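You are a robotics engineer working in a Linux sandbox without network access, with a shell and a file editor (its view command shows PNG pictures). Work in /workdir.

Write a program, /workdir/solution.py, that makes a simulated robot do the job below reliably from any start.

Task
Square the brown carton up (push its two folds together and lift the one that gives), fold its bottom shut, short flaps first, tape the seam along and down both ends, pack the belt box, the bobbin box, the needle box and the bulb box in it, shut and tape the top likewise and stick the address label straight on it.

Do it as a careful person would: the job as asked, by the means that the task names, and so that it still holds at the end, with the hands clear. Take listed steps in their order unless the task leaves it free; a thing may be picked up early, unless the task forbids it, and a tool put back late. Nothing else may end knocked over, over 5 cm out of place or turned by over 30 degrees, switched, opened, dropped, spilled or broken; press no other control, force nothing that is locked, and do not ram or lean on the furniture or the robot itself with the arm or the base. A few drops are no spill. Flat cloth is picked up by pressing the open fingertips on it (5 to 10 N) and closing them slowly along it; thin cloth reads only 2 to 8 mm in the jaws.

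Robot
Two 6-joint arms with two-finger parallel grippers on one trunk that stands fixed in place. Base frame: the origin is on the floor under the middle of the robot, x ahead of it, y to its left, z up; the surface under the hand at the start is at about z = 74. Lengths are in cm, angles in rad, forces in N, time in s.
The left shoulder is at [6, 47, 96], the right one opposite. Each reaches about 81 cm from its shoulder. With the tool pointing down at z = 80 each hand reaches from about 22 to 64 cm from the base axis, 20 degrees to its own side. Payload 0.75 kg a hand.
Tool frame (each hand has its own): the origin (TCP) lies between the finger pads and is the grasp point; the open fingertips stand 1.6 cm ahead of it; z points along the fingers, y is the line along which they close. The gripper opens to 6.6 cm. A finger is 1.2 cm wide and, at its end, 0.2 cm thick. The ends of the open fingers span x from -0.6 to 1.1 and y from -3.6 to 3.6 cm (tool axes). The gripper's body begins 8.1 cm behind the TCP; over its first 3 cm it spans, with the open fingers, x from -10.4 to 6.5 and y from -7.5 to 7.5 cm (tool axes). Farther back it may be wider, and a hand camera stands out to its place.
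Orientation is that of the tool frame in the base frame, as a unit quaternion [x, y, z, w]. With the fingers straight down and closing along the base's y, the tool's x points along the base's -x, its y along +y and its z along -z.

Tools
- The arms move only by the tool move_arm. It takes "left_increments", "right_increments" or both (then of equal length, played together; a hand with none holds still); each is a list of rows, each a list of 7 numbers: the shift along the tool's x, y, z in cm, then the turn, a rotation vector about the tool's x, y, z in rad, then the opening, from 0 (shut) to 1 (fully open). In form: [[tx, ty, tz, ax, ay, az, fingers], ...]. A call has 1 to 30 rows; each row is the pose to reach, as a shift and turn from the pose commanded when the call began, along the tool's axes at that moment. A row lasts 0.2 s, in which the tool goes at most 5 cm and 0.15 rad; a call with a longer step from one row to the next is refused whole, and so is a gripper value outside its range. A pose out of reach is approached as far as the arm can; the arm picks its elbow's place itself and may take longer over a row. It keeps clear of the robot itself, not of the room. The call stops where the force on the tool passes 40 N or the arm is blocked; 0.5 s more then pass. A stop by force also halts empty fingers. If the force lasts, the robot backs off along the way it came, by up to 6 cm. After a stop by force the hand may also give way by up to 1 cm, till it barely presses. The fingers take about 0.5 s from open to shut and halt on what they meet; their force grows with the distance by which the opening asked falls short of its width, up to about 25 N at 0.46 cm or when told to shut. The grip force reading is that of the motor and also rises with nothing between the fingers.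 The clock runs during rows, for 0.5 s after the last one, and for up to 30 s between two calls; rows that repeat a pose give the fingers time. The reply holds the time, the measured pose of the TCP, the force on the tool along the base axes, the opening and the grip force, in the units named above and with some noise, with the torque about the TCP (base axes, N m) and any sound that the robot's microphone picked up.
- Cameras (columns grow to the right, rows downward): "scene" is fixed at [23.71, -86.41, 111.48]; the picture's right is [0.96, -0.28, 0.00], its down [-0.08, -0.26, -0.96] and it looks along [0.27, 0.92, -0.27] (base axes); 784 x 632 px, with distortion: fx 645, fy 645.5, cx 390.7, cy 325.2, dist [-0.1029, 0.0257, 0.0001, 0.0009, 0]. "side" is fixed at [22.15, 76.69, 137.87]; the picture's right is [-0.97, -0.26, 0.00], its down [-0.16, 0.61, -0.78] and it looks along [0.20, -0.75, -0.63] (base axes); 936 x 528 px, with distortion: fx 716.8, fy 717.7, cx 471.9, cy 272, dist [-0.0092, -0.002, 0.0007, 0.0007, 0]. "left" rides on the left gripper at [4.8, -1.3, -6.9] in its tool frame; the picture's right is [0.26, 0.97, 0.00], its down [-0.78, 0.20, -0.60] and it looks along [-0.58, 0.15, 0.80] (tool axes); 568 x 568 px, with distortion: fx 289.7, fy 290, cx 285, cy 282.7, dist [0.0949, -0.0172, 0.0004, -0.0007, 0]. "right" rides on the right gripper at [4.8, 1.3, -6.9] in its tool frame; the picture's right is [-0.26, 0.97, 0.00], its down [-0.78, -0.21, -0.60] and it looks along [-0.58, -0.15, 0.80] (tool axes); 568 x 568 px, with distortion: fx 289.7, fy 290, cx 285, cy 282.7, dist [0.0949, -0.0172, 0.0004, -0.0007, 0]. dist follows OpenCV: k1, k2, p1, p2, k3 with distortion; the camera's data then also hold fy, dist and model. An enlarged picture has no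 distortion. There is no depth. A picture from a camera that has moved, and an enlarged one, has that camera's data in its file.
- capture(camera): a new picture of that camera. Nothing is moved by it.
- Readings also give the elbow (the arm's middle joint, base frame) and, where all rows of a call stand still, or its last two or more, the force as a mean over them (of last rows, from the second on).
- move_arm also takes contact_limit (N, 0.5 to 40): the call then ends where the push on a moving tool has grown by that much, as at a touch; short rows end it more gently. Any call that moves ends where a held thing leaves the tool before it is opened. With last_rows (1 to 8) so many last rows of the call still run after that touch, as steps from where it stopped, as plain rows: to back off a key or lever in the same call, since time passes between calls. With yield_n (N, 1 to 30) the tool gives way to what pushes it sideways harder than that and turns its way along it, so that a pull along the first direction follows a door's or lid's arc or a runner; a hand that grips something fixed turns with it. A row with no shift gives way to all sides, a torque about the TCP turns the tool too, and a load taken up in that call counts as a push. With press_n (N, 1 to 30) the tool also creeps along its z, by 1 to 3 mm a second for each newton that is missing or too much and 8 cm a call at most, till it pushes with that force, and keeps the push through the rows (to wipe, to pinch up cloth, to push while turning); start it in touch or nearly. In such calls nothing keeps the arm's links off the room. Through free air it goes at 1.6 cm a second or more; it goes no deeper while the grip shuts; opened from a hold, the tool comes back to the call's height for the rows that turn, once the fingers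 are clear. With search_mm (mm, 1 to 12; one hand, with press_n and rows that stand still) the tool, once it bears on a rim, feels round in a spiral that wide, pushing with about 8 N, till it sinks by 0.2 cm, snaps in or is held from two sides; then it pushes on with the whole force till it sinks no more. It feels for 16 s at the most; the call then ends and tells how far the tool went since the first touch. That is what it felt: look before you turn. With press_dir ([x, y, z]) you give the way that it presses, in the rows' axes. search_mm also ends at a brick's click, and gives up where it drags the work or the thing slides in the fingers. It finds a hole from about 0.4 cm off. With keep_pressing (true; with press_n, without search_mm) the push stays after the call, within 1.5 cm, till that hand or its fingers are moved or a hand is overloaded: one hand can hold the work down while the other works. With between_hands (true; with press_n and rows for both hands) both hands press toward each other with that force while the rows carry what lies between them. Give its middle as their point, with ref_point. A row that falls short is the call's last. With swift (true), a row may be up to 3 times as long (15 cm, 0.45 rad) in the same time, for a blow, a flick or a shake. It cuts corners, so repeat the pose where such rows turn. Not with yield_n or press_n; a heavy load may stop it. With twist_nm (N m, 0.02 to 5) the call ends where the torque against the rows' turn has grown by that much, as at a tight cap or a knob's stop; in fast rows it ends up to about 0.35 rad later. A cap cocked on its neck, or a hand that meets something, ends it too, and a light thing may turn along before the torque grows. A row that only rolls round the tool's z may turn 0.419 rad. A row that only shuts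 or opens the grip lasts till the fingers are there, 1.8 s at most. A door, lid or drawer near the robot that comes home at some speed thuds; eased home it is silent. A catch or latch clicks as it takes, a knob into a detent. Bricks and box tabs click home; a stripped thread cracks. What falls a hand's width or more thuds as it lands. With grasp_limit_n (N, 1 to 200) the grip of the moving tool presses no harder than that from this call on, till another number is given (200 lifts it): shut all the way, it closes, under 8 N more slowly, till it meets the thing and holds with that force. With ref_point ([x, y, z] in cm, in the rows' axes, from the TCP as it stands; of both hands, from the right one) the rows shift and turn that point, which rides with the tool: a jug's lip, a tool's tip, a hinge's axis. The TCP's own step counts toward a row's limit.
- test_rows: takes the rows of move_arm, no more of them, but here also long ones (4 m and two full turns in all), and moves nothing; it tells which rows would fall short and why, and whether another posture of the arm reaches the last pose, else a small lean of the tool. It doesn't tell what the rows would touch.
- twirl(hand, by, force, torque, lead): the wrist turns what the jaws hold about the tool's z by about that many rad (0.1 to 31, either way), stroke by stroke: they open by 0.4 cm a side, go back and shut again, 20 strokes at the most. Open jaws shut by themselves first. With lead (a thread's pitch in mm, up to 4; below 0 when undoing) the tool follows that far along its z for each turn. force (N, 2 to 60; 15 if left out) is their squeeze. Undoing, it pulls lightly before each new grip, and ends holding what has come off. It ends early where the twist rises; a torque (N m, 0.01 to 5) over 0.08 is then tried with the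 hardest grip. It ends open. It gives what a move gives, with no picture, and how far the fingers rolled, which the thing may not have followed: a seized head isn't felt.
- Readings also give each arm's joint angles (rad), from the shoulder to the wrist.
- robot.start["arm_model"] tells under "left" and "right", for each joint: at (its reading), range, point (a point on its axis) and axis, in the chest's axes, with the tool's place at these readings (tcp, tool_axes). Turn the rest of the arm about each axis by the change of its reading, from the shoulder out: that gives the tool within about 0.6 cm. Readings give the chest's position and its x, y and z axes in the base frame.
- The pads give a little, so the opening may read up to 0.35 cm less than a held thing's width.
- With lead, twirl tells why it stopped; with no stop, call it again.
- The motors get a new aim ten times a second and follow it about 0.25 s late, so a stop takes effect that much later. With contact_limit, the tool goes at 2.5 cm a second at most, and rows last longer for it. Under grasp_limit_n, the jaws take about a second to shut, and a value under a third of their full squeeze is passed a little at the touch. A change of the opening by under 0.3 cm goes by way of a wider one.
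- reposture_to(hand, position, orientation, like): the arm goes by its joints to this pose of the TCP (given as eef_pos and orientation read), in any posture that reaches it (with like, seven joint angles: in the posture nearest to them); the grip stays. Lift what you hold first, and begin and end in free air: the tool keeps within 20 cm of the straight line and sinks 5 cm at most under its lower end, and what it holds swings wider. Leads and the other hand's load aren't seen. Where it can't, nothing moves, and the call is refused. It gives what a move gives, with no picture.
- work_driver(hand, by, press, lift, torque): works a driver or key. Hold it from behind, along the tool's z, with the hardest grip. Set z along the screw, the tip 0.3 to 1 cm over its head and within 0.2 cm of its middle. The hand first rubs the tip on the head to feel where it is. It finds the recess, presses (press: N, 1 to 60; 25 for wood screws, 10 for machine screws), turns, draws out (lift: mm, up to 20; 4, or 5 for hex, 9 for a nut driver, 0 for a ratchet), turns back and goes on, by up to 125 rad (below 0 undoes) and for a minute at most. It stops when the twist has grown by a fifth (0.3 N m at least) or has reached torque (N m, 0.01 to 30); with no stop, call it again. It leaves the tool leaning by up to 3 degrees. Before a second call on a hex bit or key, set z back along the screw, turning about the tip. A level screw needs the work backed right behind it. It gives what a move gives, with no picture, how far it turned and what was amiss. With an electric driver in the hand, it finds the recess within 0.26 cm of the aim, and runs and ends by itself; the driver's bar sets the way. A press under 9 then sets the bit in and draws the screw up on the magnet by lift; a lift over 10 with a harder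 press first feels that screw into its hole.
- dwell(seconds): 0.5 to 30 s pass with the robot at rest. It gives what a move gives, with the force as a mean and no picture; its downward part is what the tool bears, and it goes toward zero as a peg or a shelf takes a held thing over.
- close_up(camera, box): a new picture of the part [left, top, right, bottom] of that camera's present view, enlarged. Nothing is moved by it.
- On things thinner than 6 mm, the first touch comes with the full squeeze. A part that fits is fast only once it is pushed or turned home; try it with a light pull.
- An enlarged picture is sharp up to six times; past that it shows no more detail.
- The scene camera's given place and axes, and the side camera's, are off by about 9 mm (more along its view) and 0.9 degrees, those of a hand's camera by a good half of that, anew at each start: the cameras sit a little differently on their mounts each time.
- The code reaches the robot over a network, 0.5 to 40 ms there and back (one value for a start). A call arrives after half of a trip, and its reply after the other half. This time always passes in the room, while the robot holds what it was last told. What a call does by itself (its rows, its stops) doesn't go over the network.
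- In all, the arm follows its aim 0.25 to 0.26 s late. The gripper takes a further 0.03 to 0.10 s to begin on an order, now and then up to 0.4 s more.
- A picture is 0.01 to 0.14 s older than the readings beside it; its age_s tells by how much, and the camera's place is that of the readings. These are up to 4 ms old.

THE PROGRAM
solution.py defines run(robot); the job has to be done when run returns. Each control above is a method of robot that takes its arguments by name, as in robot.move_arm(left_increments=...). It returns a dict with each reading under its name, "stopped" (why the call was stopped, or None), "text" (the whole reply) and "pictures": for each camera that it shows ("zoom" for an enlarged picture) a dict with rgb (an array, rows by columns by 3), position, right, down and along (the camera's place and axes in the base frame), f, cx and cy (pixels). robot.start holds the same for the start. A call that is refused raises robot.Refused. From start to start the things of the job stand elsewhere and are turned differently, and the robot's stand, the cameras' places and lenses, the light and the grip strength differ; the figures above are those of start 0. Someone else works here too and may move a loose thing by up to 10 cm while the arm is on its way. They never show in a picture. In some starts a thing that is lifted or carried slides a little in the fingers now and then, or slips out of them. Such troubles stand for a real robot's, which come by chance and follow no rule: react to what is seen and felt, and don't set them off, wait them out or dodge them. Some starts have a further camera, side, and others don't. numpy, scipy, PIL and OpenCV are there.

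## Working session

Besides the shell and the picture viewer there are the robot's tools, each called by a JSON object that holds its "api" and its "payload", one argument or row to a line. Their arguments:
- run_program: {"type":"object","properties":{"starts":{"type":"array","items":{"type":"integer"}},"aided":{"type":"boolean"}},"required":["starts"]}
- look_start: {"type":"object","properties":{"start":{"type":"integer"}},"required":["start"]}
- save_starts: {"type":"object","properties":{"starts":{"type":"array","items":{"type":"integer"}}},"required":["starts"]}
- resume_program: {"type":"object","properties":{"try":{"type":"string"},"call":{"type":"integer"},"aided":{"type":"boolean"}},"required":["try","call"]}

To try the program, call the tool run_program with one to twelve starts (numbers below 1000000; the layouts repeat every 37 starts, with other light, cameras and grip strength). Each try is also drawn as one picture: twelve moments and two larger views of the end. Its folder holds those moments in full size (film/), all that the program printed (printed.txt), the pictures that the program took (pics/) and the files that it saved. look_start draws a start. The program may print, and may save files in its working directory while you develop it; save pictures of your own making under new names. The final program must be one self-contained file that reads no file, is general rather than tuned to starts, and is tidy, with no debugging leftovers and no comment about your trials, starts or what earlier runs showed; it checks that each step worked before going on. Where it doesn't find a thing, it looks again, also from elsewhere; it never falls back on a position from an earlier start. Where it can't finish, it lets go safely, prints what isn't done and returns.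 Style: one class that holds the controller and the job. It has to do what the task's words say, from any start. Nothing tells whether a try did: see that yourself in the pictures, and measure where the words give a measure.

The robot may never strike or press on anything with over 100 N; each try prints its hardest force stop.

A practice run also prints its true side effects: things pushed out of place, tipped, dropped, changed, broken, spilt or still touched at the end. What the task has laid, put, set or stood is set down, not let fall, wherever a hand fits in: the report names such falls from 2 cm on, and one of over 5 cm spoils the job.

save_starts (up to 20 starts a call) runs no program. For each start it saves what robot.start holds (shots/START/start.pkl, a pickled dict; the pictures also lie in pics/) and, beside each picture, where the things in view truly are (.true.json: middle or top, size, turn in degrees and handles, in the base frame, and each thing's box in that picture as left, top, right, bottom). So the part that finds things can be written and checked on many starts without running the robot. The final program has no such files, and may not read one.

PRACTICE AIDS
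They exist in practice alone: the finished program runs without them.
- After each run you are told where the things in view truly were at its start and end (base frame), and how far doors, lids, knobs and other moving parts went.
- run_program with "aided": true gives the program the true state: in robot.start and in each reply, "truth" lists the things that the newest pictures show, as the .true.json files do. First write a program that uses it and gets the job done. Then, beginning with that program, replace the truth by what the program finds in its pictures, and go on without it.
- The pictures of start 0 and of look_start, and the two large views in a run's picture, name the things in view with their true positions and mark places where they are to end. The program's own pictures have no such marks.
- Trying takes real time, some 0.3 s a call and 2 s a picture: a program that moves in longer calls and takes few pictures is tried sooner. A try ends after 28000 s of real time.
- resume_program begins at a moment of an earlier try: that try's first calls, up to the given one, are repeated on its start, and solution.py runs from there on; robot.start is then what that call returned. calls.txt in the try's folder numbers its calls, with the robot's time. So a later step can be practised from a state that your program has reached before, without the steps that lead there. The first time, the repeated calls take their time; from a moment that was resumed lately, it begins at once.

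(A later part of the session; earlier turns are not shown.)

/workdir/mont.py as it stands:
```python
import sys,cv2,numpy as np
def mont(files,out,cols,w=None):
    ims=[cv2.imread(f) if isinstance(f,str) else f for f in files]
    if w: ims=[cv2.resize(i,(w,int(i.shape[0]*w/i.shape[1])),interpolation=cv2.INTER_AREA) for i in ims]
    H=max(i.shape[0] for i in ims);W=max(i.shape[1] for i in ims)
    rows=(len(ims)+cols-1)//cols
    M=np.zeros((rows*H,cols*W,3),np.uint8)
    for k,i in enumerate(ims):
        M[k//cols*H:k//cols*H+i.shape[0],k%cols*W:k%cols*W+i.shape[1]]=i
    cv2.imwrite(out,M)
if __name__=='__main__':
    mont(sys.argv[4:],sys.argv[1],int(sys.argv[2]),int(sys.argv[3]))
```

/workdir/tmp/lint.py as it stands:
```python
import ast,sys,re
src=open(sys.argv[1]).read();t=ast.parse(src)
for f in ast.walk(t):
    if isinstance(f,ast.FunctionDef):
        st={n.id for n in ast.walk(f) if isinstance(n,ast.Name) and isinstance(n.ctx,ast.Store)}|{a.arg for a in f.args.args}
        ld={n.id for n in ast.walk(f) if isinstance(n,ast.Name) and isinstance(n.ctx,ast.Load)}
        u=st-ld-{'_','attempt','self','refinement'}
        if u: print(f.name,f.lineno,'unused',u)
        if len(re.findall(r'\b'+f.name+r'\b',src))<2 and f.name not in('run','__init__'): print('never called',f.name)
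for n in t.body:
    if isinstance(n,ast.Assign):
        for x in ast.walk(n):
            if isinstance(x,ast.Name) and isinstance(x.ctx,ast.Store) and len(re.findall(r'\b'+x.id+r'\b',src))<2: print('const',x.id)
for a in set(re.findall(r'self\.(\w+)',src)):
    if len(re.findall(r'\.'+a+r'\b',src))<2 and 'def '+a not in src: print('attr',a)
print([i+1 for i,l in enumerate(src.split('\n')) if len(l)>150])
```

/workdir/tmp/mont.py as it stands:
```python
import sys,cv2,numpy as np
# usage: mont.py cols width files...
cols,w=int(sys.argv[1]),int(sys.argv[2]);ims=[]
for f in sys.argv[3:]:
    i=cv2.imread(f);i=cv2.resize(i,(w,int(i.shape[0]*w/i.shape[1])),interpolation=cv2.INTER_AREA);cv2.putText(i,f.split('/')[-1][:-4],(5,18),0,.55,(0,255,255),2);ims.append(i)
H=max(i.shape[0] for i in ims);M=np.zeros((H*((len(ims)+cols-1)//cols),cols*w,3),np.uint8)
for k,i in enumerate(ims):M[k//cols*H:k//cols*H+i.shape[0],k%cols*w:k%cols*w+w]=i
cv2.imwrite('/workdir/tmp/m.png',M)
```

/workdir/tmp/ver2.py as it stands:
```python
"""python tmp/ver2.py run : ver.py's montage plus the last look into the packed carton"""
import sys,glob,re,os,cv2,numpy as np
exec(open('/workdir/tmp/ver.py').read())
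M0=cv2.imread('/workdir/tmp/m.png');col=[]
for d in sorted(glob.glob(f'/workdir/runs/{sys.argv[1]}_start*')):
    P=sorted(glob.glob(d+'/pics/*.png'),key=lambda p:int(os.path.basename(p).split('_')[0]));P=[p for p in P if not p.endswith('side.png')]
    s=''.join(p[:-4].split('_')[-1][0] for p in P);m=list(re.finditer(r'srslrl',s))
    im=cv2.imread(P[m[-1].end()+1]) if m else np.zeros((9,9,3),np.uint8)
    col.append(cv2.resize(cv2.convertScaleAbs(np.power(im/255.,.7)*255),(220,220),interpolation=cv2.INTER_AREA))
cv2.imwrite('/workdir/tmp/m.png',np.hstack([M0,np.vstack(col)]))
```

View /workdir/tmp/m.png

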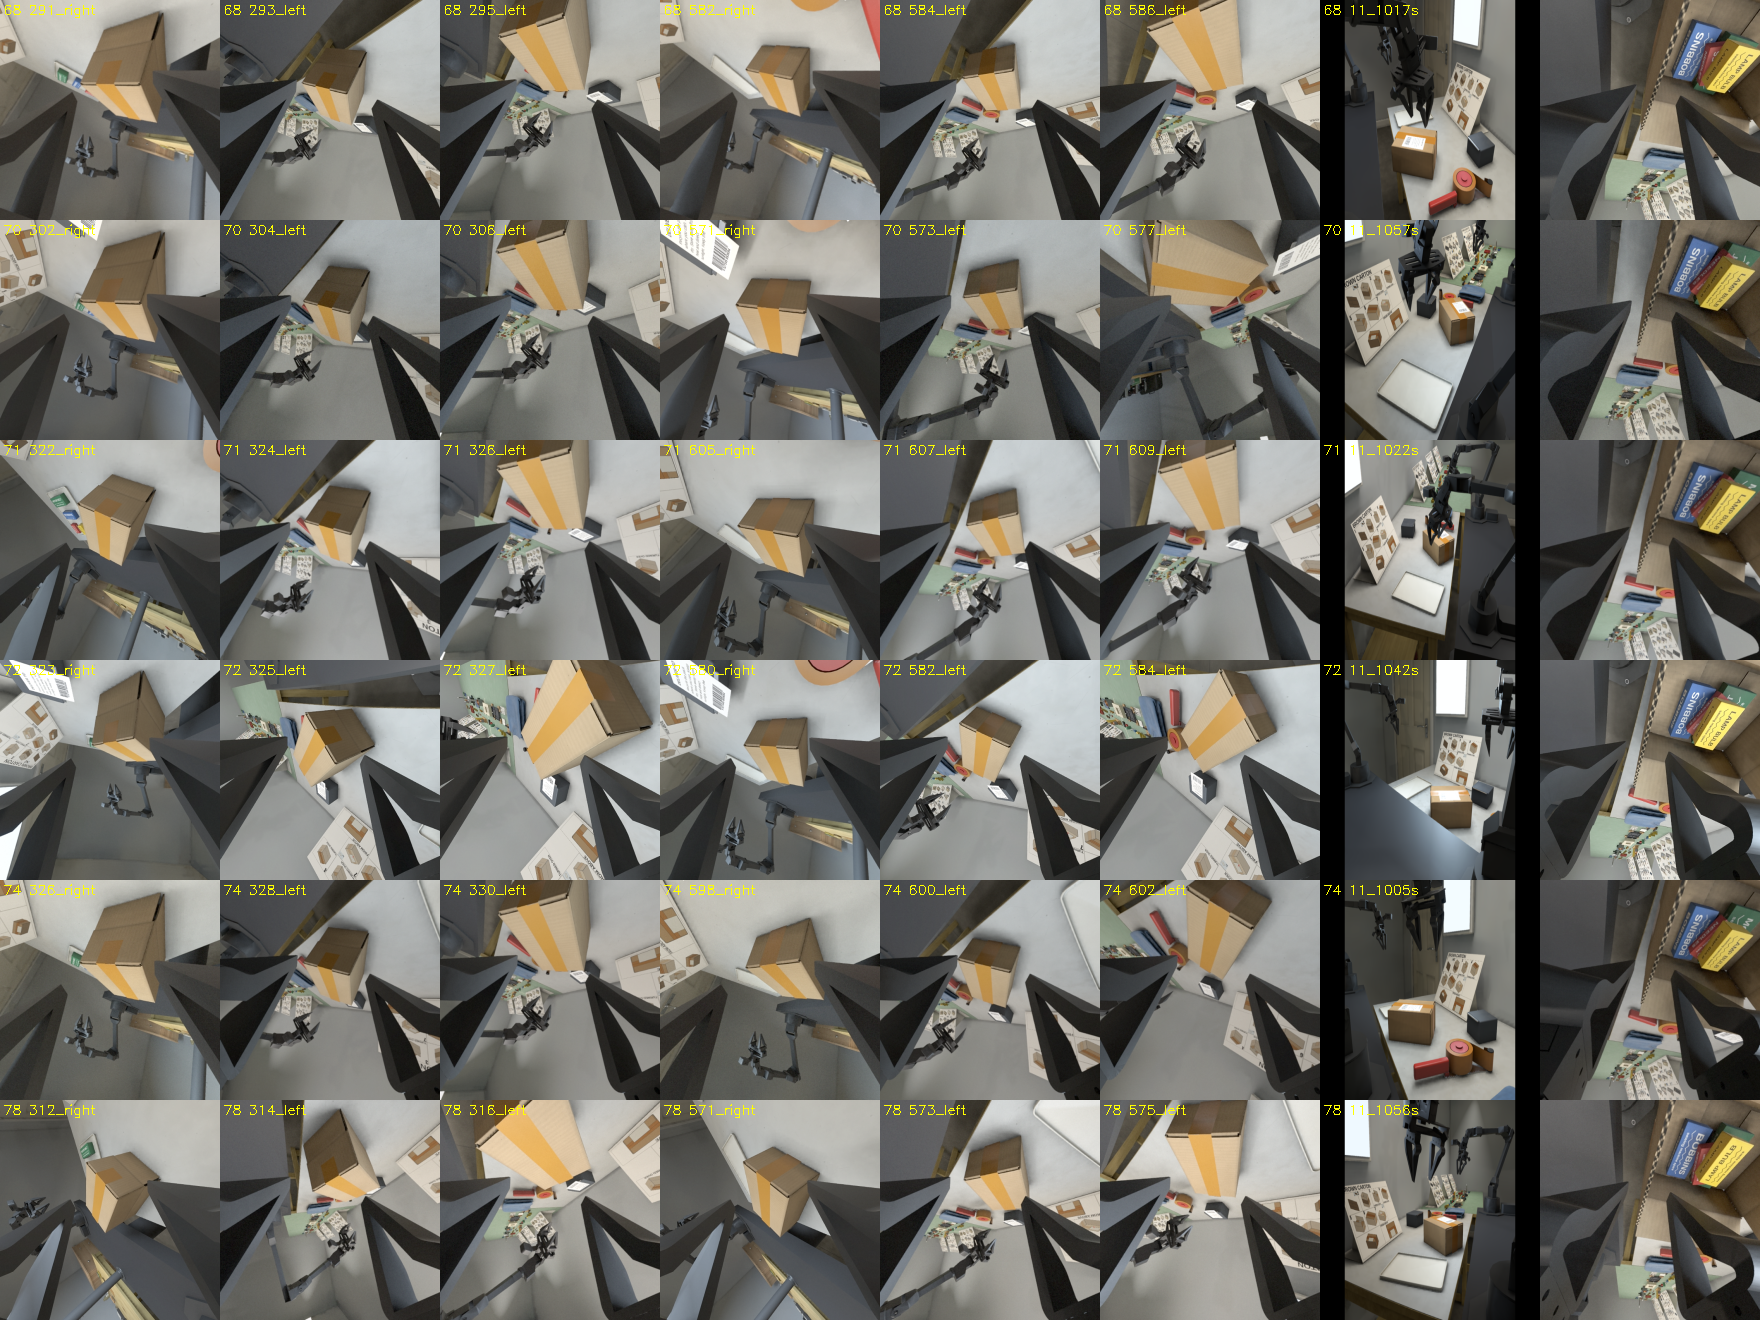

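{"api": "run_program", "payload": {
  "starts": [75,76,77,79,80,83]
}}

```text
start 75: the program ran to its end; ended at 1252 s after 688 calls; force stops 0; side effects: none; picture: runs/121_start75/film.png
truly, at the start (base frame, cm): brown carton middle [43.5, -1.0, 74.2], turned -92.0 degrees; belt box middle [50.6, 22.9, 75.9], turned -88.0 degrees; brown carton inside top [39.1, -0.8, 81.8], turned -92.0 degrees; bobbin box middle [42.1, 22.4, 75.8], turned -93.0 degrees; needle box middle [32.2, 27.2, 75.6], turned -2.0 degrees; bulb box middle [32.1, 18.7, 76.1], turned 3.0 degrees; address label middle [68.3, -31.3, 81.5], turned -83.0 degrees; brown carton back bottom flap middle [34.0, -15.6, 75.1], turned to 0.0 degrees (shut 90.0, open 0.0); brown carton left bottom flap middle [35.2, 2.8, 74.8], turned to 0.0 degrees (shut 90.0, open 0.0); order tray middle [40.6, 22.9, 74.6], turned -90.0 degrees; brown carton right bottom flap middle [34.2, -19.2, 74.4], turned to -0.0 degrees (shut 90.0, open 0.0); brown carton back wall middle [42.9, -16.0, 75.1], turned to 178.0 degrees (shut 90.0, open 0.0); brown carton front bottom flap middle [34.6, -0.7, 74.2], turned to 0.0 degrees (shut 90.0, open 0.0); brown carton right wall middle [42.7, -19.5, 74.4], turned to 2.0 degrees (shut 90.0, open 0.0); brown carton left wall middle [43.7, 2.5, 74.8], turned to 2.0 degrees (shut 90.0, open 0.0); brown carton back top flap middle [51.8, -16.4, 75.1], turned to 0.0 degrees (shut 90.0, open 0.0)
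truly, at the end (base frame, cm): brown carton middle [34.0, -16.8, 79.2], turned 146.0 degrees; belt box middle [39.7, -12.7, 76.1], turned 56.0 degrees; brown carton inside top [38.4, -10.5, 74.8], turned 146.0 degrees; bobbin box middle [34.5, -9.0, 76.1], turned 56.0 degrees; needle box middle [38.1, -10.3, 78.8], turned -141.0 degrees; bulb box middle [37.9, -10.2, 81.7], turned -123.0 degrees; address label middle [36.5, -13.1, 84.5], turned -124.0 degrees; brown carton front top flap middle [36.2, -13.6, 84.3], turned to 90.5 degrees (shut 90.0, open 0.0); red tape gun middle [43.0, -48.5, 76.9], turned 2.0 degrees; brown carton left top flap middle [44.4, -14.6, 83.6], turned to 94.8 degrees (shut 90.0, open 0.0); order tray middle [40.6, 22.9, 74.6], turned -90.0 degrees; brown carton left wall middle [47.5, -16.7, 79.2], turned to 89.4 degrees (shut 90.0, open 0.0); brown carton back top flap middle [40.4, -7.2, 84.3], turned to 90.4 degrees (shut 90.0, open 0.0); brown carton right top flap middle [32.2, -6.2, 83.7], turned to 93.1 degrees (shut 90.0, open 0.0); brown carton front bottom flap middle [36.2, -13.6, 74.2], turned to 90.0 degrees (shut 90.0, open 0.0); brown carton left bottom flap middle [44.4, -14.6, 74.5], turned to 89.7 degrees (shut 90.0, open 0.0)
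truly, parts that move: brown carton back bottom flap turns from 90 (shut) to 0 (open) degrees: 0 at the start, -8 to 90.7 on the way, 90 at the end; brown carton left bottom flap turns from 90 (shut) to 0 (open) degrees: 0 at the start, -6 to 152.7 on the way, 89.7 at the end; brown carton right bottom flap turns from 90 (shut) to 0 (open) degrees: -0 at the start, -1.9 to 155.5 on the way, 89.7 at the end; brown carton back wall turns from 90 (shut) to 0 (open) degrees: 178 at the start, 45 to 178 on the way, 90.6 at the end; brown carton front bottom flap turns from 90 (shut) to 0 (open) degrees: 0 at the start, -1.5 to 90.7 on the way, 90 at the end; brown carton right wall turns from 90 (shut) to 0 (open) degrees: 2 at the start, 2 to 135 on the way, 89.4 at the end; brown carton left wall turns from 90 (shut) to 0 (open) degrees: 2 at the start, 2 to 135 on the way, 89.4 at the end; brown carton back top flap turns from 90 (shut) to 0 (open) degrees: 0 at the start, -66.4 to 90.6 on the way, 90.4 at the end
Could not tape the bottom: the gun has shifted in the jaws.
The carton is packed, taped and labelled.

start 76: the program ran to its end; ended at 1086 s after 617 calls; force stops 0; side effects: none; picture: runs/121_start76/film.png
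truly, at the start (base frame, cm): brown carton middle [45.4, -12.2, 74.2], turned -90.0 degrees; belt box middle [51.7, 20.0, 75.9], turned -77.0 degrees; brown carton inside top [40.9, -12.1, 81.8], turned -90.0 degrees; bobbin box middle [43.5, 18.0, 75.8], turned -82.0 degrees; needle box middle [32.8, 20.7, 75.6], turned 9.0 degrees; bulb box middle [34.3, 12.4, 76.1], turned 14.0 degrees; address label middle [67.3, -37.3, 81.5], turned -77.0 degrees; brown carton back bottom flap middle [36.4, -27.1, 75.1], turned to 0.0 degrees (shut 90.0, open 0.0); brown carton back wall middle [45.2, -27.2, 75.1], turned to 178.0 degrees (shut 90.0, open 0.0); brown carton right bottom flap middle [36.7, -30.6, 74.4], turned to -0.0 degrees (shut 90.0, open 0.0); brown carton right wall middle [45.2, -30.7, 74.4], turned to 2.0 degrees (shut 90.0, open 0.0); order tray middle [41.9, 18.2, 74.6], turned -79.0 degrees; brown carton front bottom flap middle [36.5, -12.1, 74.2], turned to 0.0 degrees (shut 90.0, open 0.0); brown carton back top flap middle [54.1, -27.2, 75.1], turned to 0.0 degrees (shut 90.0, open 0.0); brown carton right top flap middle [53.7, -30.7, 74.4], turned to -0.0 degrees (shut 90.0, open 0.0); brown carton left bottom flap middle [36.9, -8.6, 74.8], turned to 0.0 degrees (shut 90.0, open 0.0)
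truly, at the end (base frame, cm): brown carton middle [34.9, -16.7, 79.2], turned 147.0 degrees; belt box middle [40.6, -12.7, 76.1], turned -124.0 degrees; brown carton inside top [39.1, -10.3, 74.8], turned 147.0 degrees; bobbin box middle [35.3, -9.0, 76.1], turned -124.0 degrees; needle box middle [39.2, -10.0, 78.8], turned -107.0 degrees; bulb box middle [39.4, -9.8, 81.6], turned 55.0 degrees; address label middle [37.3, -13.0, 84.5], turned -123.0 degrees; brown carton front top flap middle [37.0, -13.5, 84.3], turned to 90.5 degrees (shut 90.0, open 0.0); brown carton left top flap middle [45.3, -14.3, 83.6], turned to 94.9 degrees (shut 90.0, open 0.0); brown carton left wall middle [48.5, -16.4, 79.2], turned to 89.9 degrees (shut 90.0, open 0.0); order tray middle [41.9, 18.2, 74.6], turned -79.0 degrees; red tape gun middle [47.7, -52.9, 76.9], turned 1.0 degrees; brown carton back top flap middle [41.2, -7.0, 84.3], turned to 90.5 degrees (shut 90.0, open 0.0); brown carton right top flap middle [32.9, -6.2, 83.7], turned to 93.3 degrees (shut 90.0, open 0.0); brown carton front bottom flap middle [37.0, -13.5, 74.2], turned to 90.0 degrees (shut 90.0, open 0.0); brown carton left bottom flap middle [45.3, -14.3, 74.5], turned to 89.7 degrees (shut 90.0, open 0.0)
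truly, parts that move: brown carton back bottom flap turns from 90 (shut) to 0 (open) degrees: 0 at the start, -7 to 90.7 on the way, 90 at the end; brown carton back wall turns from 90 (shut) to 0 (open) degrees: 178 at the start, 45 to 178 on the way, 90.1 at the end; brown carton right bottom flap turns from 90 (shut) to 0 (open) degrees: -0 at the start, -3.9 to 148.4 on the way, 89.7 at the end; brown carton right wall turns from 90 (shut) to 0 (open) degrees: 2 at the start, 2 to 135 on the way, 89.9 at the end; brown carton front bottom flap turns from 90 (shut) to 0 (open) degrees: 0 at the start, -1.5 to 90.7 on the way, 90 at the end; brown carton back top flap turns from 90 (shut) to 0 (open) degrees: 0 at the start, -84.9 to 90.7 on the way, 90.5 at the end; brown carton right top flap turns from 90 (shut) to 0 (open) degrees: -0 at the start, -1.1 to 149.8 on the way, 93.3 at the end; brown carton left bottom flap turns from 90 (shut) to 0 (open) degrees: 0 at the start, -2.6 to 155.3 on the way, 89.7 at the end
Could not pack the bulb box: the carton has been moved.
The carton is packed, taped and labelled.

start 77: the program ran to its end; ended at 1030 s after 595 calls; force stops 0; side effects: none; picture: runs/121_start77/film.png
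truly, at the start (base frame, cm): brown carton middle [49.9, 3.3, 74.2], turned -92.0 degrees; belt box middle [59.5, 30.8, 75.9], turned -90.0 degrees; brown carton inside top [45.4, 3.4, 81.8], turned -92.0 degrees; bobbin box middle [51.0, 30.6, 75.8], turned -95.0 degrees; needle box middle [41.2, 35.8, 75.6], turned -4.0 degrees; bulb box middle [40.8, 27.3, 76.1], turned 1.0 degrees; address label middle [71.2, -20.6, 81.5], turned -88.0 degrees; brown carton back bottom flap middle [40.6, -11.4, 75.1], turned to 0.0 degrees (shut 90.0, open 0.0); brown carton right bottom flap middle [40.9, -14.9, 74.4], turned to -0.0 degrees (shut 90.0, open 0.0); brown carton front bottom flap middle [41.0, 3.6, 74.2], turned to 0.0 degrees (shut 90.0, open 0.0); brown carton back wall middle [49.4, -11.7, 75.1], turned to 178.0 degrees (shut 90.0, open 0.0); brown carton left bottom flap middle [41.5, 7.1, 74.8], turned to 0.0 degrees (shut 90.0, open 0.0); brown carton right wall middle [49.3, -15.2, 74.4], turned to 2.0 degrees (shut 90.0, open 0.0); brown carton left wall middle [50.0, 6.8, 74.8], turned to 2.0 degrees (shut 90.0, open 0.0); brown carton back top flap middle [58.3, -11.9, 75.1], turned to 0.0 degrees (shut 90.0, open 0.0); brown carton right top flap middle [57.8, -15.4, 74.4], turned to -0.0 degrees (shut 90.0, open 0.0)
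truly, at the end (base frame, cm): brown carton middle [35.3, -16.1, 79.2], turned 147.0 degrees; belt box middle [42.2, -12.2, 76.2], turned -124.0 degrees; brown carton inside top [39.5, -9.7, 74.8], turned 147.0 degrees; bobbin box middle [36.4, -8.6, 76.1], turned 57.0 degrees; needle box middle [39.1, -9.3, 78.7], turned -136.0 degrees; bulb box middle [39.5, -9.8, 81.6], turned -118.0 degrees; address label middle [37.5, -12.3, 84.5], turned -122.0 degrees; brown carton front top flap middle [37.4, -12.9, 84.3], turned to 90.5 degrees (shut 90.0, open 0.0); brown carton left top flap middle [45.7, -13.7, 83.7], turned to 93.0 degrees (shut 90.0, open 0.0); order tray middle [49.5, 31.2, 74.6], turned -92.0 degrees; brown carton left wall middle [48.9, -15.8, 79.2], turned to 90.0 degrees (shut 90.0, open 0.0); brown carton right top flap middle [33.3, -5.7, 83.7], turned to 93.0 degrees (shut 90.0, open 0.0); brown carton back top flap middle [41.6, -6.5, 84.3], turned to 90.4 degrees (shut 90.0, open 0.0); brown carton front bottom flap middle [37.4, -12.9, 74.2], turned to 90.0 degrees (shut 90.0, open 0.0); red tape gun middle [58.2, -40.5, 76.9], turned 14.0 degrees; brown carton left bottom flap middle [45.7, -13.7, 74.5], turned to 89.7 degrees (shut 90.0, open 0.0)
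truly, parts that move: brown carton back bottom flap turns from 90 (shut) to 0 (open) degrees: 0 at the start, -8.2 to 90.7 on the way, 90 at the end; brown carton right bottom flap turns from 90 (shut) to 0 (open) degrees: -0 at the start, -2.2 to 150.8 on the way, 89.7 at the end; brown carton front bottom flap turns from 90 (shut) to 0 (open) degrees: 0 at the start, -1.5 to 90.7 on the way, 90 at the end; brown carton back wall turns from 90 (shut) to 0 (open) degrees: 178 at the start, 45 to 178 on the way, 90 at the end; brown carton left bottom flap turns from 90 (shut) to 0 (open) degrees: 0 at the start, -1.9 to 155.2 on the way, 89.7 at the end; brown carton right wall turns from 90 (shut) to 0 (open) degrees: 2 at the start, 2 to 135 on the way, 90 at the end; brown carton left wall turns from 90 (shut) to 0 (open) degrees: 2 at the start, 2 to 135 on the way, 90 at the end; brown carton back top flap turns from 90 (shut) to 0 (open) degrees: 0 at the start, -68.7 to 90.6 on the way, 90.4 at the end
The carton is packed, taped and labelled.

start 79: the program ran to its end; ended at 1139 s after 685 calls; force stops 0; side effects: none; picture: runs/121_start79/film.png
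truly, at the start (base frame, cm): brown carton middle [40.1, 0.1, 74.2], turned -79.0 degrees; belt box middle [49.3, 24.7, 75.9], turned -89.0 degrees; brown carton inside top [35.8, -0.8, 81.8], turned -79.0 degrees; bobbin box middle [40.8, 24.3, 75.8], turned -94.0 degrees; needle box middle [30.9, 29.1, 75.6], turned -3.0 degrees; bulb box middle [30.8, 20.6, 76.1], turned 2.0 degrees; address label middle [61.9, -27.4, 81.5], turned -90.0 degrees; brown carton front bottom flap middle [31.4, -1.7, 74.2], turned to 0.0 degrees (shut 90.0, open 0.0); brown carton left bottom flap middle [31.1, 1.9, 74.8], turned to 0.0 degrees (shut 90.0, open 0.0); brown carton back bottom flap middle [34.4, -16.4, 75.1], turned to 0.0 degrees (shut 90.0, open 0.0); brown carton left wall middle [39.4, 3.5, 74.8], turned to 2.0 degrees (shut 90.0, open 0.0); brown carton back wall middle [43.1, -14.6, 75.1], turned to 178.0 degrees (shut 90.0, open 0.0); brown carton front top flap middle [48.8, 1.8, 74.2], turned to 0.0 degrees (shut 90.0, open 0.0); brown carton left top flap middle [47.8, 5.2, 74.8], turned to 0.0 degrees (shut 90.0, open 0.0); brown carton back top flap middle [51.8, -12.9, 75.1], turned to 0.0 degrees (shut 90.0, open 0.0); order tray middle [39.3, 24.8, 74.6], turned -91.0 degrees
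truly, at the end (base frame, cm): brown carton middle [30.4, -19.0, 79.2], turned 131.0 degrees; belt box middle [37.5, -17.4, 76.2], turned -138.0 degrees; brown carton inside top [36.2, -14.0, 74.8], turned 131.0 degrees; bobbin box middle [33.4, -12.7, 76.0], turned -138.0 degrees; needle box middle [36.0, -13.8, 78.7], turned -154.0 degrees; bulb box middle [35.9, -14.3, 81.6], turned -135.0 degrees; address label middle [33.7, -16.0, 84.5], turned -138.0 degrees; brown carton left top flap middle [41.0, -19.6, 83.6], turned to 94.9 degrees (shut 90.0, open 0.0); brown carton front top flap middle [33.3, -16.5, 84.3], turned to 90.5 degrees (shut 90.0, open 0.0); red tape gun middle [38.8, -40.7, 76.9], turned -12.0 degrees; brown carton left wall middle [43.5, -22.4, 79.2], turned to 89.9 degrees (shut 90.0, open 0.0); brown carton back top flap middle [39.1, -11.5, 84.3], turned to 90.4 degrees (shut 90.0, open 0.0); order tray middle [39.3, 24.8, 74.6], turned -91.0 degrees; brown carton right top flap middle [31.4, -8.4, 83.7], turned to 92.8 degrees (shut 90.0, open 0.0); brown carton left bottom flap middle [41.0, -19.6, 74.5], turned to 89.7 degrees (shut 90.0, open 0.0); brown carton front bottom flap middle [33.3, -16.5, 74.2], turned to 90.0 degrees (shut 90.0, open 0.0)
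truly, parts that move: brown carton front bottom flap turns from 90 (shut) to 0 (open) degrees: 0 at the start, -1.5 to 90.6 on the way, 90 at the end; brown carton left bottom flap turns from 90 (shut) to 0 (open) degrees: 0 at the start, -2.4 to 155 on the way, 89.7 at the end; brown carton back bottom flap turns from 90 (shut) to 0 (open) degrees: 0 at the start, -1.5 to 90.6 on the way, 90 at the end; brown carton left wall turns from 90 (shut) to 0 (open) degrees: 2 at the start, 2 to 135 on the way, 89.9 at the end; brown carton back wall turns from 90 (shut) to 0 (open) degrees: 178 at the start, 45 to 178 on the way, 90.1 at the end; brown carton front top flap turns from 90 (shut) to 0 (open) degrees: 0 at the start, -71.5 to 90.7 on the way, 90.5 at the end; brown carton left top flap turns from 90 (shut) to 0 (open) degrees: 0 at the start, -0.2 to 156.3 on the way, 94.9 at the end; brown carton back top flap turns from 90 (shut) to 0 (open) degrees: 0 at the start, -70.3 to 90.7 on the way, 90.4 at the end
Could not pack the needle box: a move was stopped (stopped in row 4 (left hand): the held thing left the tool; the commanded pose is now the measured one).
Could not check the top's tape: a stretch of the seam is bare.
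The carton is packed, taped and labelled.

start 80: the program ran to its end; ended at 1010 s after 586 calls; force stops 0; side effects: none; picture: runs/121_start80/film.png
truly, at the start (base frame, cm): brown carton middle [43.2, 4.2, 74.2], turned -81.0 degrees; belt box middle [52.8, 33.0, 75.9], turned -95.0 degrees; brown carton inside top [38.8, 3.6, 81.8], turned -81.0 degrees; bobbin box middle [44.3, 33.5, 75.8], turned -100.0 degrees; needle box middle [34.9, 39.3, 75.6], turned -9.0 degrees; bulb box middle [33.9, 30.9, 76.1], turned -4.0 degrees; address label middle [66.7, -21.8, 81.5], turned -110.0 degrees; brown carton left bottom flap middle [34.3, 6.4, 74.8], turned to 0.0 degrees (shut 90.0, open 0.0); brown carton front bottom flap middle [34.5, 2.9, 74.2], turned to 0.0 degrees (shut 90.0, open 0.0); order tray middle [42.8, 34.2, 74.6], turned -97.0 degrees; brown carton back bottom flap middle [36.7, -11.9, 75.1], turned to 0.0 degrees (shut 90.0, open 0.0); brown carton left wall middle [42.7, 7.7, 74.8], turned to 2.0 degrees (shut 90.0, open 0.0); brown carton right bottom flap middle [37.6, -15.3, 74.4], turned to -0.0 degrees (shut 90.0, open 0.0); brown carton back wall middle [45.5, -10.6, 75.1], turned to 178.0 degrees (shut 90.0, open 0.0); brown carton right wall middle [46.0, -14.1, 74.4], turned to 2.0 degrees (shut 90.0, open 0.0); brown carton left top flap middle [51.1, 9.0, 74.8], turned to 0.0 degrees (shut 90.0, open 0.0)
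truly, at the end (base frame, cm): brown carton middle [32.1, -13.8, 79.2], turned 138.0 degrees; belt box middle [40.5, -9.8, 76.2], turned 48.0 degrees; brown carton inside top [37.2, -8.1, 74.8], turned 138.0 degrees; bobbin box middle [34.3, -6.6, 76.1], turned -132.0 degrees; needle box middle [36.9, -7.9, 78.7], turned -145.0 degrees; address label middle [34.7, -10.1, 84.5], turned -131.0 degrees; red tape gun middle [42.0, -35.4, 76.9], turned 1.0 degrees; order tray middle [42.8, 34.2, 74.6], turned -97.0 degrees; brown carton front top flap middle [34.7, -11.0, 84.3], turned to 90.6 degrees (shut 90.0, open 0.0); brown carton left top flap middle [42.8, -13.0, 83.6], turned to 94.2 degrees (shut 90.0, open 0.0); brown carton left wall middle [45.6, -15.5, 79.2], turned to 90.0 degrees (shut 90.0, open 0.0); brown carton back top flap middle [39.8, -5.2, 84.3], turned to 90.4 degrees (shut 90.0, open 0.0); folded blue t-shirt middle [42.9, -61.5, 77.1], turned -89.0 degrees; brown carton right top flap middle [31.7, -3.2, 83.6], turned to 94.0 degrees (shut 90.0, open 0.0); brown carton left bottom flap middle [42.7, -13.0, 74.5], turned to 89.7 degrees (shut 90.0, open 0.0); brown carton front bottom flap middle [34.7, -11.0, 74.2], turned to 90.0 degrees (shut 90.0, open 0.0)
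truly, parts that move: brown carton left bottom flap turns from 90 (shut) to 0 (open) degrees: 0 at the start, -1.9 to 152.2 on the way, 89.7 at the end; brown carton front bottom flap turns from 90 (shut) to 0 (open) degrees: 0 at the start, -1.2 to 90.6 on the way, 90 at the end; brown carton back bottom flap turns from 90 (shut) to 0 (open) degrees: 0 at the start, -10.1 to 90.6 on the way, 90 at the end; brown carton left wall turns from 90 (shut) to 0 (open) degrees: 2 at the start, 2 to 135 on the way, 90 at the end; brown carton right bottom flap turns from 90 (shut) to 0 (open) degrees: -0 at the start, -1.8 to 150.4 on the way, 89.7 at the end; brown carton back wall turns from 90 (shut) to 0 (open) degrees: 178 at the start, 45 to 178 on the way, 90 at the end; brown carton right wall turns from 90 (shut) to 0 (open) degrees: 2 at the start, 2 to 135 on the way, 90 at the end; brown carton left top flap turns from 90 (shut) to 0 (open) degrees: 0 at the start, -1.3 to 155.2 on the way, 94.2 at the end
The carton is packed, taped and labelled.

start 83: the program ran to its end; ended at 1260 s after 712 calls; force stops 0; side effects: none; picture: runs/121_start83/film.png
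truly, at the start (base frame, cm): brown carton middle [44.4, -8.7, 74.2], turned -84.0 degrees; belt box middle [54.9, 14.5, 75.9], turned -88.0 degrees; brown carton inside top [39.9, -9.2, 81.8], turned -84.0 degrees; bobbin box middle [46.4, 14.0, 75.8], turned -93.0 degrees; needle box middle [36.4, 18.7, 75.6], turned -2.0 degrees; bulb box middle [36.4, 10.2, 76.1], turned 3.0 degrees; address label middle [64.9, -36.5, 81.5], turned -82.0 degrees; brown carton back bottom flap middle [37.1, -24.5, 75.1], turned to 0.0 degrees (shut 90.0, open 0.0); brown carton back wall middle [45.9, -23.6, 75.1], turned to 178.0 degrees (shut 90.0, open 0.0); brown carton right bottom flap middle [37.9, -28.0, 74.4], turned to -0.0 degrees (shut 90.0, open 0.0); brown carton front bottom flap middle [35.5, -9.6, 74.2], turned to 0.0 degrees (shut 90.0, open 0.0); brown carton right wall middle [46.3, -27.1, 74.4], turned to 2.0 degrees (shut 90.0, open 0.0); brown carton left bottom flap middle [35.5, -6.1, 74.8], turned to 0.0 degrees (shut 90.0, open 0.0); order tray middle [44.9, 14.5, 74.6], turned -90.0 degrees; brown carton left wall middle [44.0, -5.2, 74.8], turned to 2.0 degrees (shut 90.0, open 0.0); brown carton back top flap middle [54.8, -22.7, 75.1], turned to 0.0 degrees (shut 90.0, open 0.0)
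truly, at the end (base frame, cm): brown carton middle [34.5, -17.7, 79.2], turned 147.0 degrees; belt box middle [40.5, -14.5, 76.2], turned -124.0 degrees; brown carton inside top [38.7, -11.2, 74.8], turned 147.0 degrees; bobbin box middle [35.3, -9.8, 76.1], turned 59.0 degrees; needle box middle [37.8, -11.0, 78.7], turned -110.0 degrees; bulb box middle [39.6, -9.9, 81.5], turned 58.0 degrees; address label middle [36.7, -13.9, 84.5], turned -123.0 degrees; brown carton front top flap middle [36.6, -14.5, 84.3], turned to 90.6 degrees (shut 90.0, open 0.0); brown carton left top flap middle [44.9, -15.3, 83.5], turned to 95.6 degrees (shut 90.0, open 0.0); brown carton left wall middle [48.1, -17.3, 79.2], turned to 89.7 degrees (shut 90.0, open 0.0); brown carton right top flap middle [32.5, -7.2, 83.7], turned to 93.6 degrees (shut 90.0, open 0.0); brown carton back top flap middle [40.7, -8.0, 84.3], turned to 90.4 degrees (shut 90.0, open 0.0); red tape gun middle [43.8, -55.3, 76.9], turned 1.0 degrees; brown carton front bottom flap middle [36.6, -14.5, 74.2], turned to 90.0 degrees (shut 90.0, open 0.0); brown carton left bottom flap middle [44.8, -15.2, 74.5], turned to 89.7 degrees (shut 90.0, open 0.0); order tray middle [44.9, 14.5, 74.6], turned -90.0 degrees
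truly, parts that move: brown carton back bottom flap turns from 90 (shut) to 0 (open) degrees: 0 at the start, -9.3 to 90.8 on the way, 90 at the end; brown carton back wall turns from 90 (shut) to 0 (open) degrees: 178 at the start, 45 to 178 on the way, 90.3 at the end; brown carton right bottom flap turns from 90 (shut) to 0 (open) degrees: -0 at the start, -2.7 to 150.7 on the way, 89.7 at the end; brown carton front bottom flap turns from 90 (shut) to 0 (open) degrees: 0 at the start, -1.5 to 90.7 on the way, 90 at the end; brown carton right wall turns from 90 (shut) to 0 (open) degrees: 2 at the start, 2 to 135 on the way, 89.7 at the end; brown carton left bottom flap turns from 90 (shut) to 0 (open) degrees: 0 at the start, -7.6 to 155.6 on the way, 89.7 at the end; brown carton left wall turns from 90 (shut) to 0 (open) degrees: 2 at the start, 2 to 135 on the way, 89.7 at the end; brown carton back top flap turns from 90 (shut) to 0 (open) degrees: 0 at the start, -89.6 to 90.7 on the way, 90.4 at the end
Could not push its folds together: the hands have no room to work.
Could not pack the needle box: the jaws missed the needle box.
Could not pack the bulb box: the carton has been moved.
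The carton is packed, taped and labelled.
```

```bash
cd /workdir && python tmp/ver2.py 121; cat runs/121_start79/printed.txt; ls runs/121_start79/pics | grep png | awk -F_ '$1>370 && $1<520' | tr '\n' ' ' | sed 's/.png//g'
```

```text
_start75 [('402_', 1, 2), ('664_', 1, 2)]
_start76 [('292_', 1, 2), ('588_', 1, 2)]
_start77 [('312_', 1, 2), ('568_', 1, 2)]
_start79 [('310_', 1, 2), ('587_', 1, 3), ('660_', 1, 3)]
_start80 [('312_', 1, 2), ('560_', 1, 2)]
_start83 [('380_', 1, 2), ('690_', 1, 2)]
Could not pack the needle box: a move was stopped (stopped in row 4 (left hand): the held thing left the tool; the commanded pose is now the measured one).
Could not check the top's tape: a stretch of the seam is bare.
The carton is packed, taped and labelled.
375_scene 376_right 384_scene 385_left 386_right 387_left 388_scene 389_left 393_scene 394_left 397_scene 398_left 406_scene 407_right 416_scene 417_left 418_right 419_left 420_scene 421_left 425_scene 426_left 439_scene 440_left 442_scene 443_left 451_scene 452_right 462_scene 463_left 464_right 465_left 466_scene 467_left 470_scene 471_left 473_scene 474_left 482_scene 483_right 493_scene 494_left 495_right 496_left 502_scene 503_left 504_right 513_scene 514_left 515_right 519_scene 
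```

View /workdir/tmp/m.png

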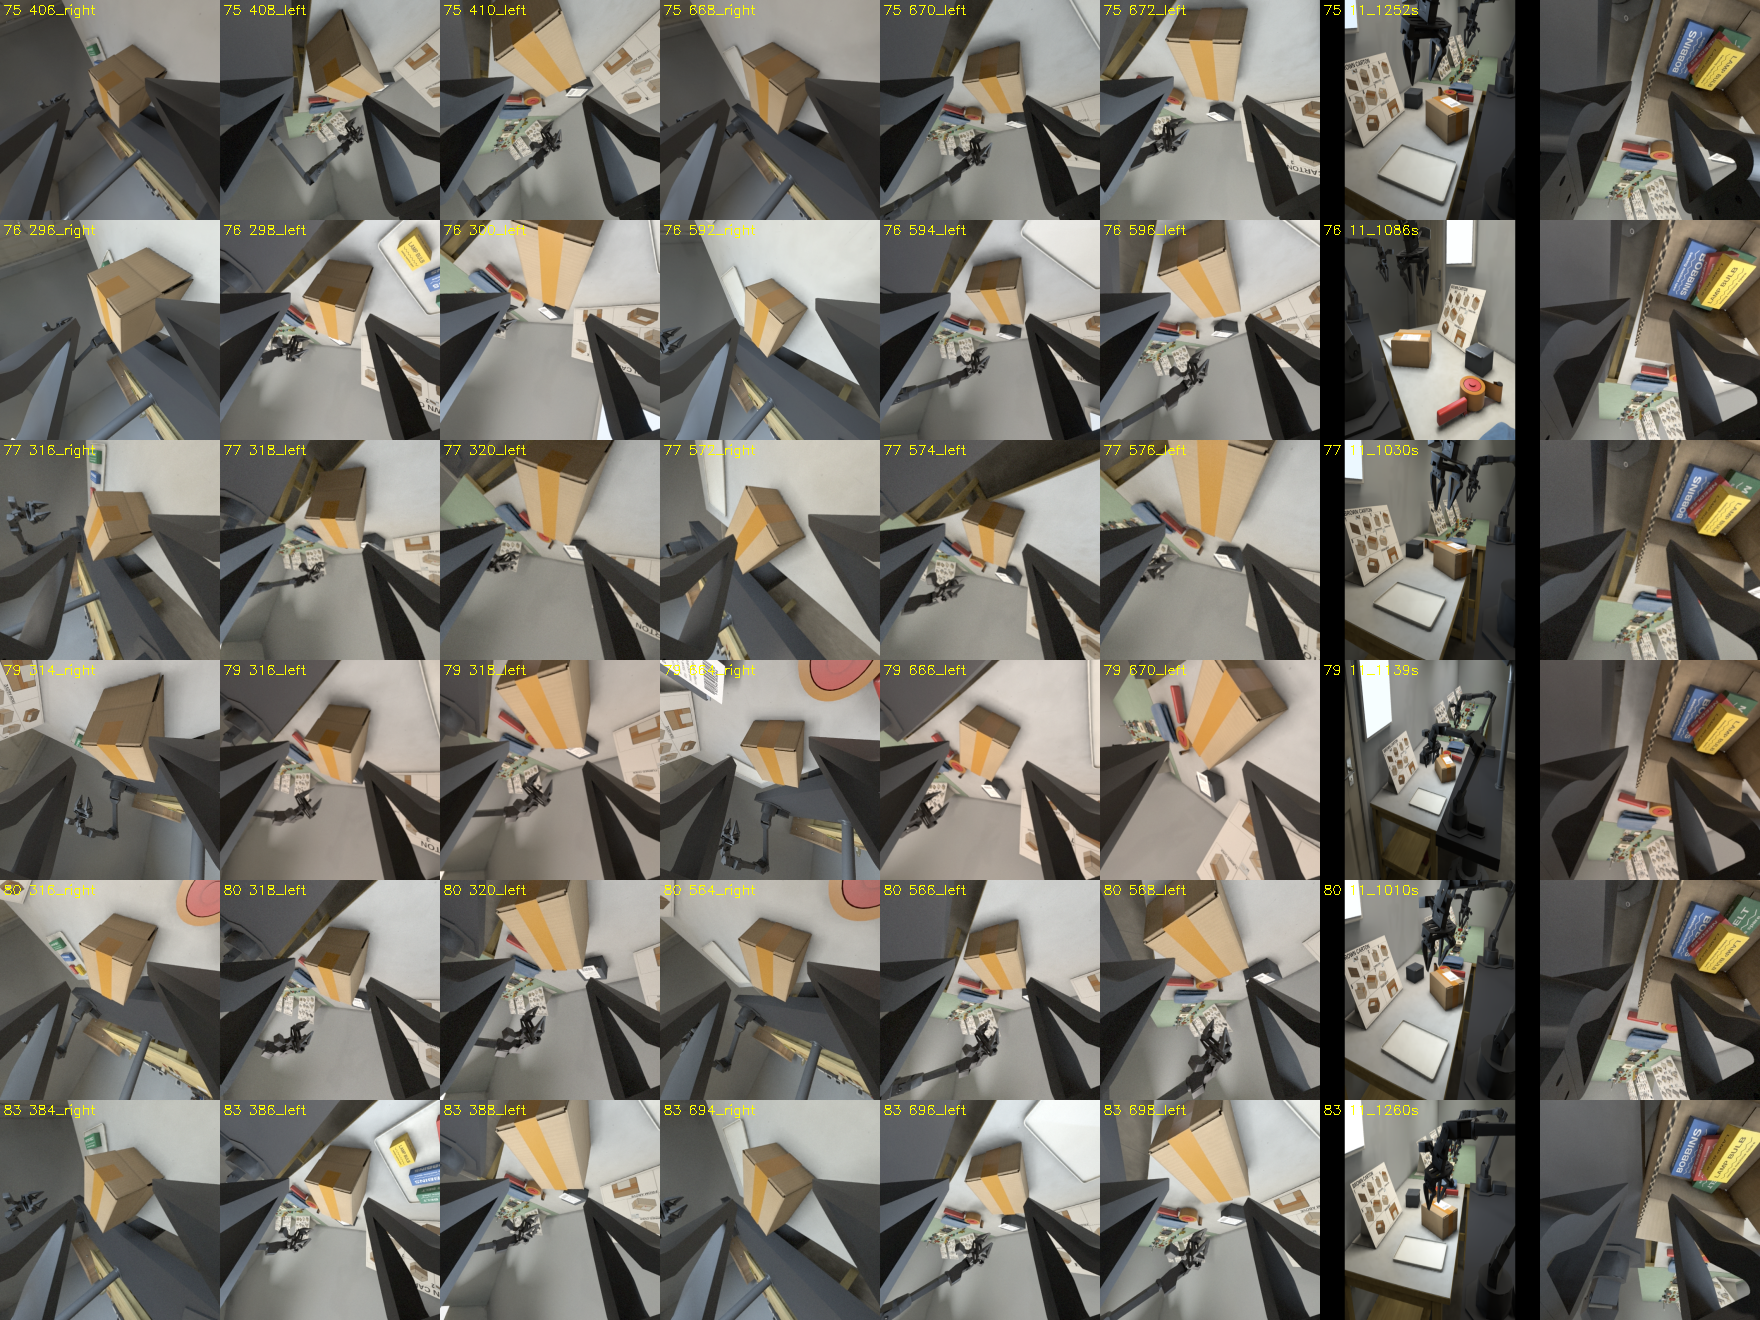

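```bash
cd /workdir && cmp solution.py built_v3.py && cmp solution.py runs/121_start83/solution.py && python tmp/lint.py solution.py; grep -n -E "TRACE|self\.say|self\.mark|self\.save|open\(|pickle|truth|imwrite|^class |^import|^from|print\(" solution.py; echo; grep -n "#" solution.py | cut -c1-170; sed -n 1,14p solution.py; tail -8 solution.py; cd runs/121_start79/pics && python /workdir/tmp/mont.py 4 380 426_left.png 440_left.png 443_left.png 463_left.png
```

```text
[]
6:import re
7:from collections import Counter
8:from contextlib import suppress
9:from functools import partial
11:import cv2
12:import numpy as np
13:from scipy.ndimage import binary_fill_holes, map_coordinates
14:from scipy.spatial.transform import Rotation
481:class Packer:
1004:                print(f"Could not {what}: {trouble}.")
1008:                    print("Not done:", "; ".join(what for what, _, _ in steps[self.done:]) + ".")
1011:        print("The carton is packed, taped and labelled.")

152:# colour, size and place on the tray
155:# the hue's middle and half width in degrees, and the saturations at which a colour begins, prevails and is full
158:# what is left of the colours where an overexposed picture is clipped
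369:# where each box lies along the carton, on what height, and how far it is turned to bridge the gap beneath it
379:# the gun rolled and swung a little, so that neither its weight nor a push on the roller buckles it in the jaws
510:    # ---- kinematics
590:    # ---- clearance
683:    # ---- motion
792:    # ---- seeing
977:    # ---- the order of the work
1055:    # ---- choosing places and ways
1094:    # ---- squaring up
1234:    # ---- the standing carton
1377:    # ---- shutting and taping
1628:    # ---- turning over and packing
1831:    # ---- the label
"""Squares a flat carton up, shuts and tapes its bottom, packs four boxes in it, shuts and tapes its top and labels it.

Poses are 4 x 4 matrices in the base frame; lengths are in cm and the angles of shapes and ways in degrees. Things are
found by fitting their outlines to the camera pictures. The soft arms push by being aimed past what they touch.
"""
import re
from collections import Counter
from contextlib import suppress
from functools import partial

import cv2
import numpy as np
from scipy.ndimage import binary_fill_holes, map_coordinates
from scipy.spatial.transform import Rotation
            self.move(grip={RIGHT: opening}, hold=2)
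            self.move(right=[P for T in row for P in (T, *(self.push(RIGHT, shift(T, -Z * 1.2), -force * Z) for force in (9, 10)), T)], speed=5)
        self.move(right=shift(dabs[0], Z * 5))
        self.park(RIGHT)


def run(robot):
    Packer(robot).work()
```

View /workdir/tmp/m.png

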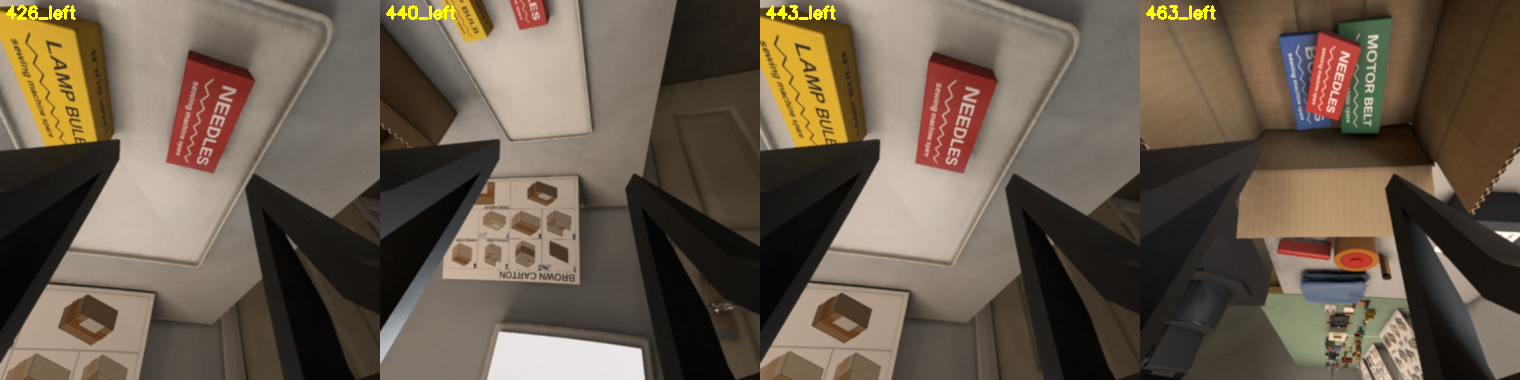

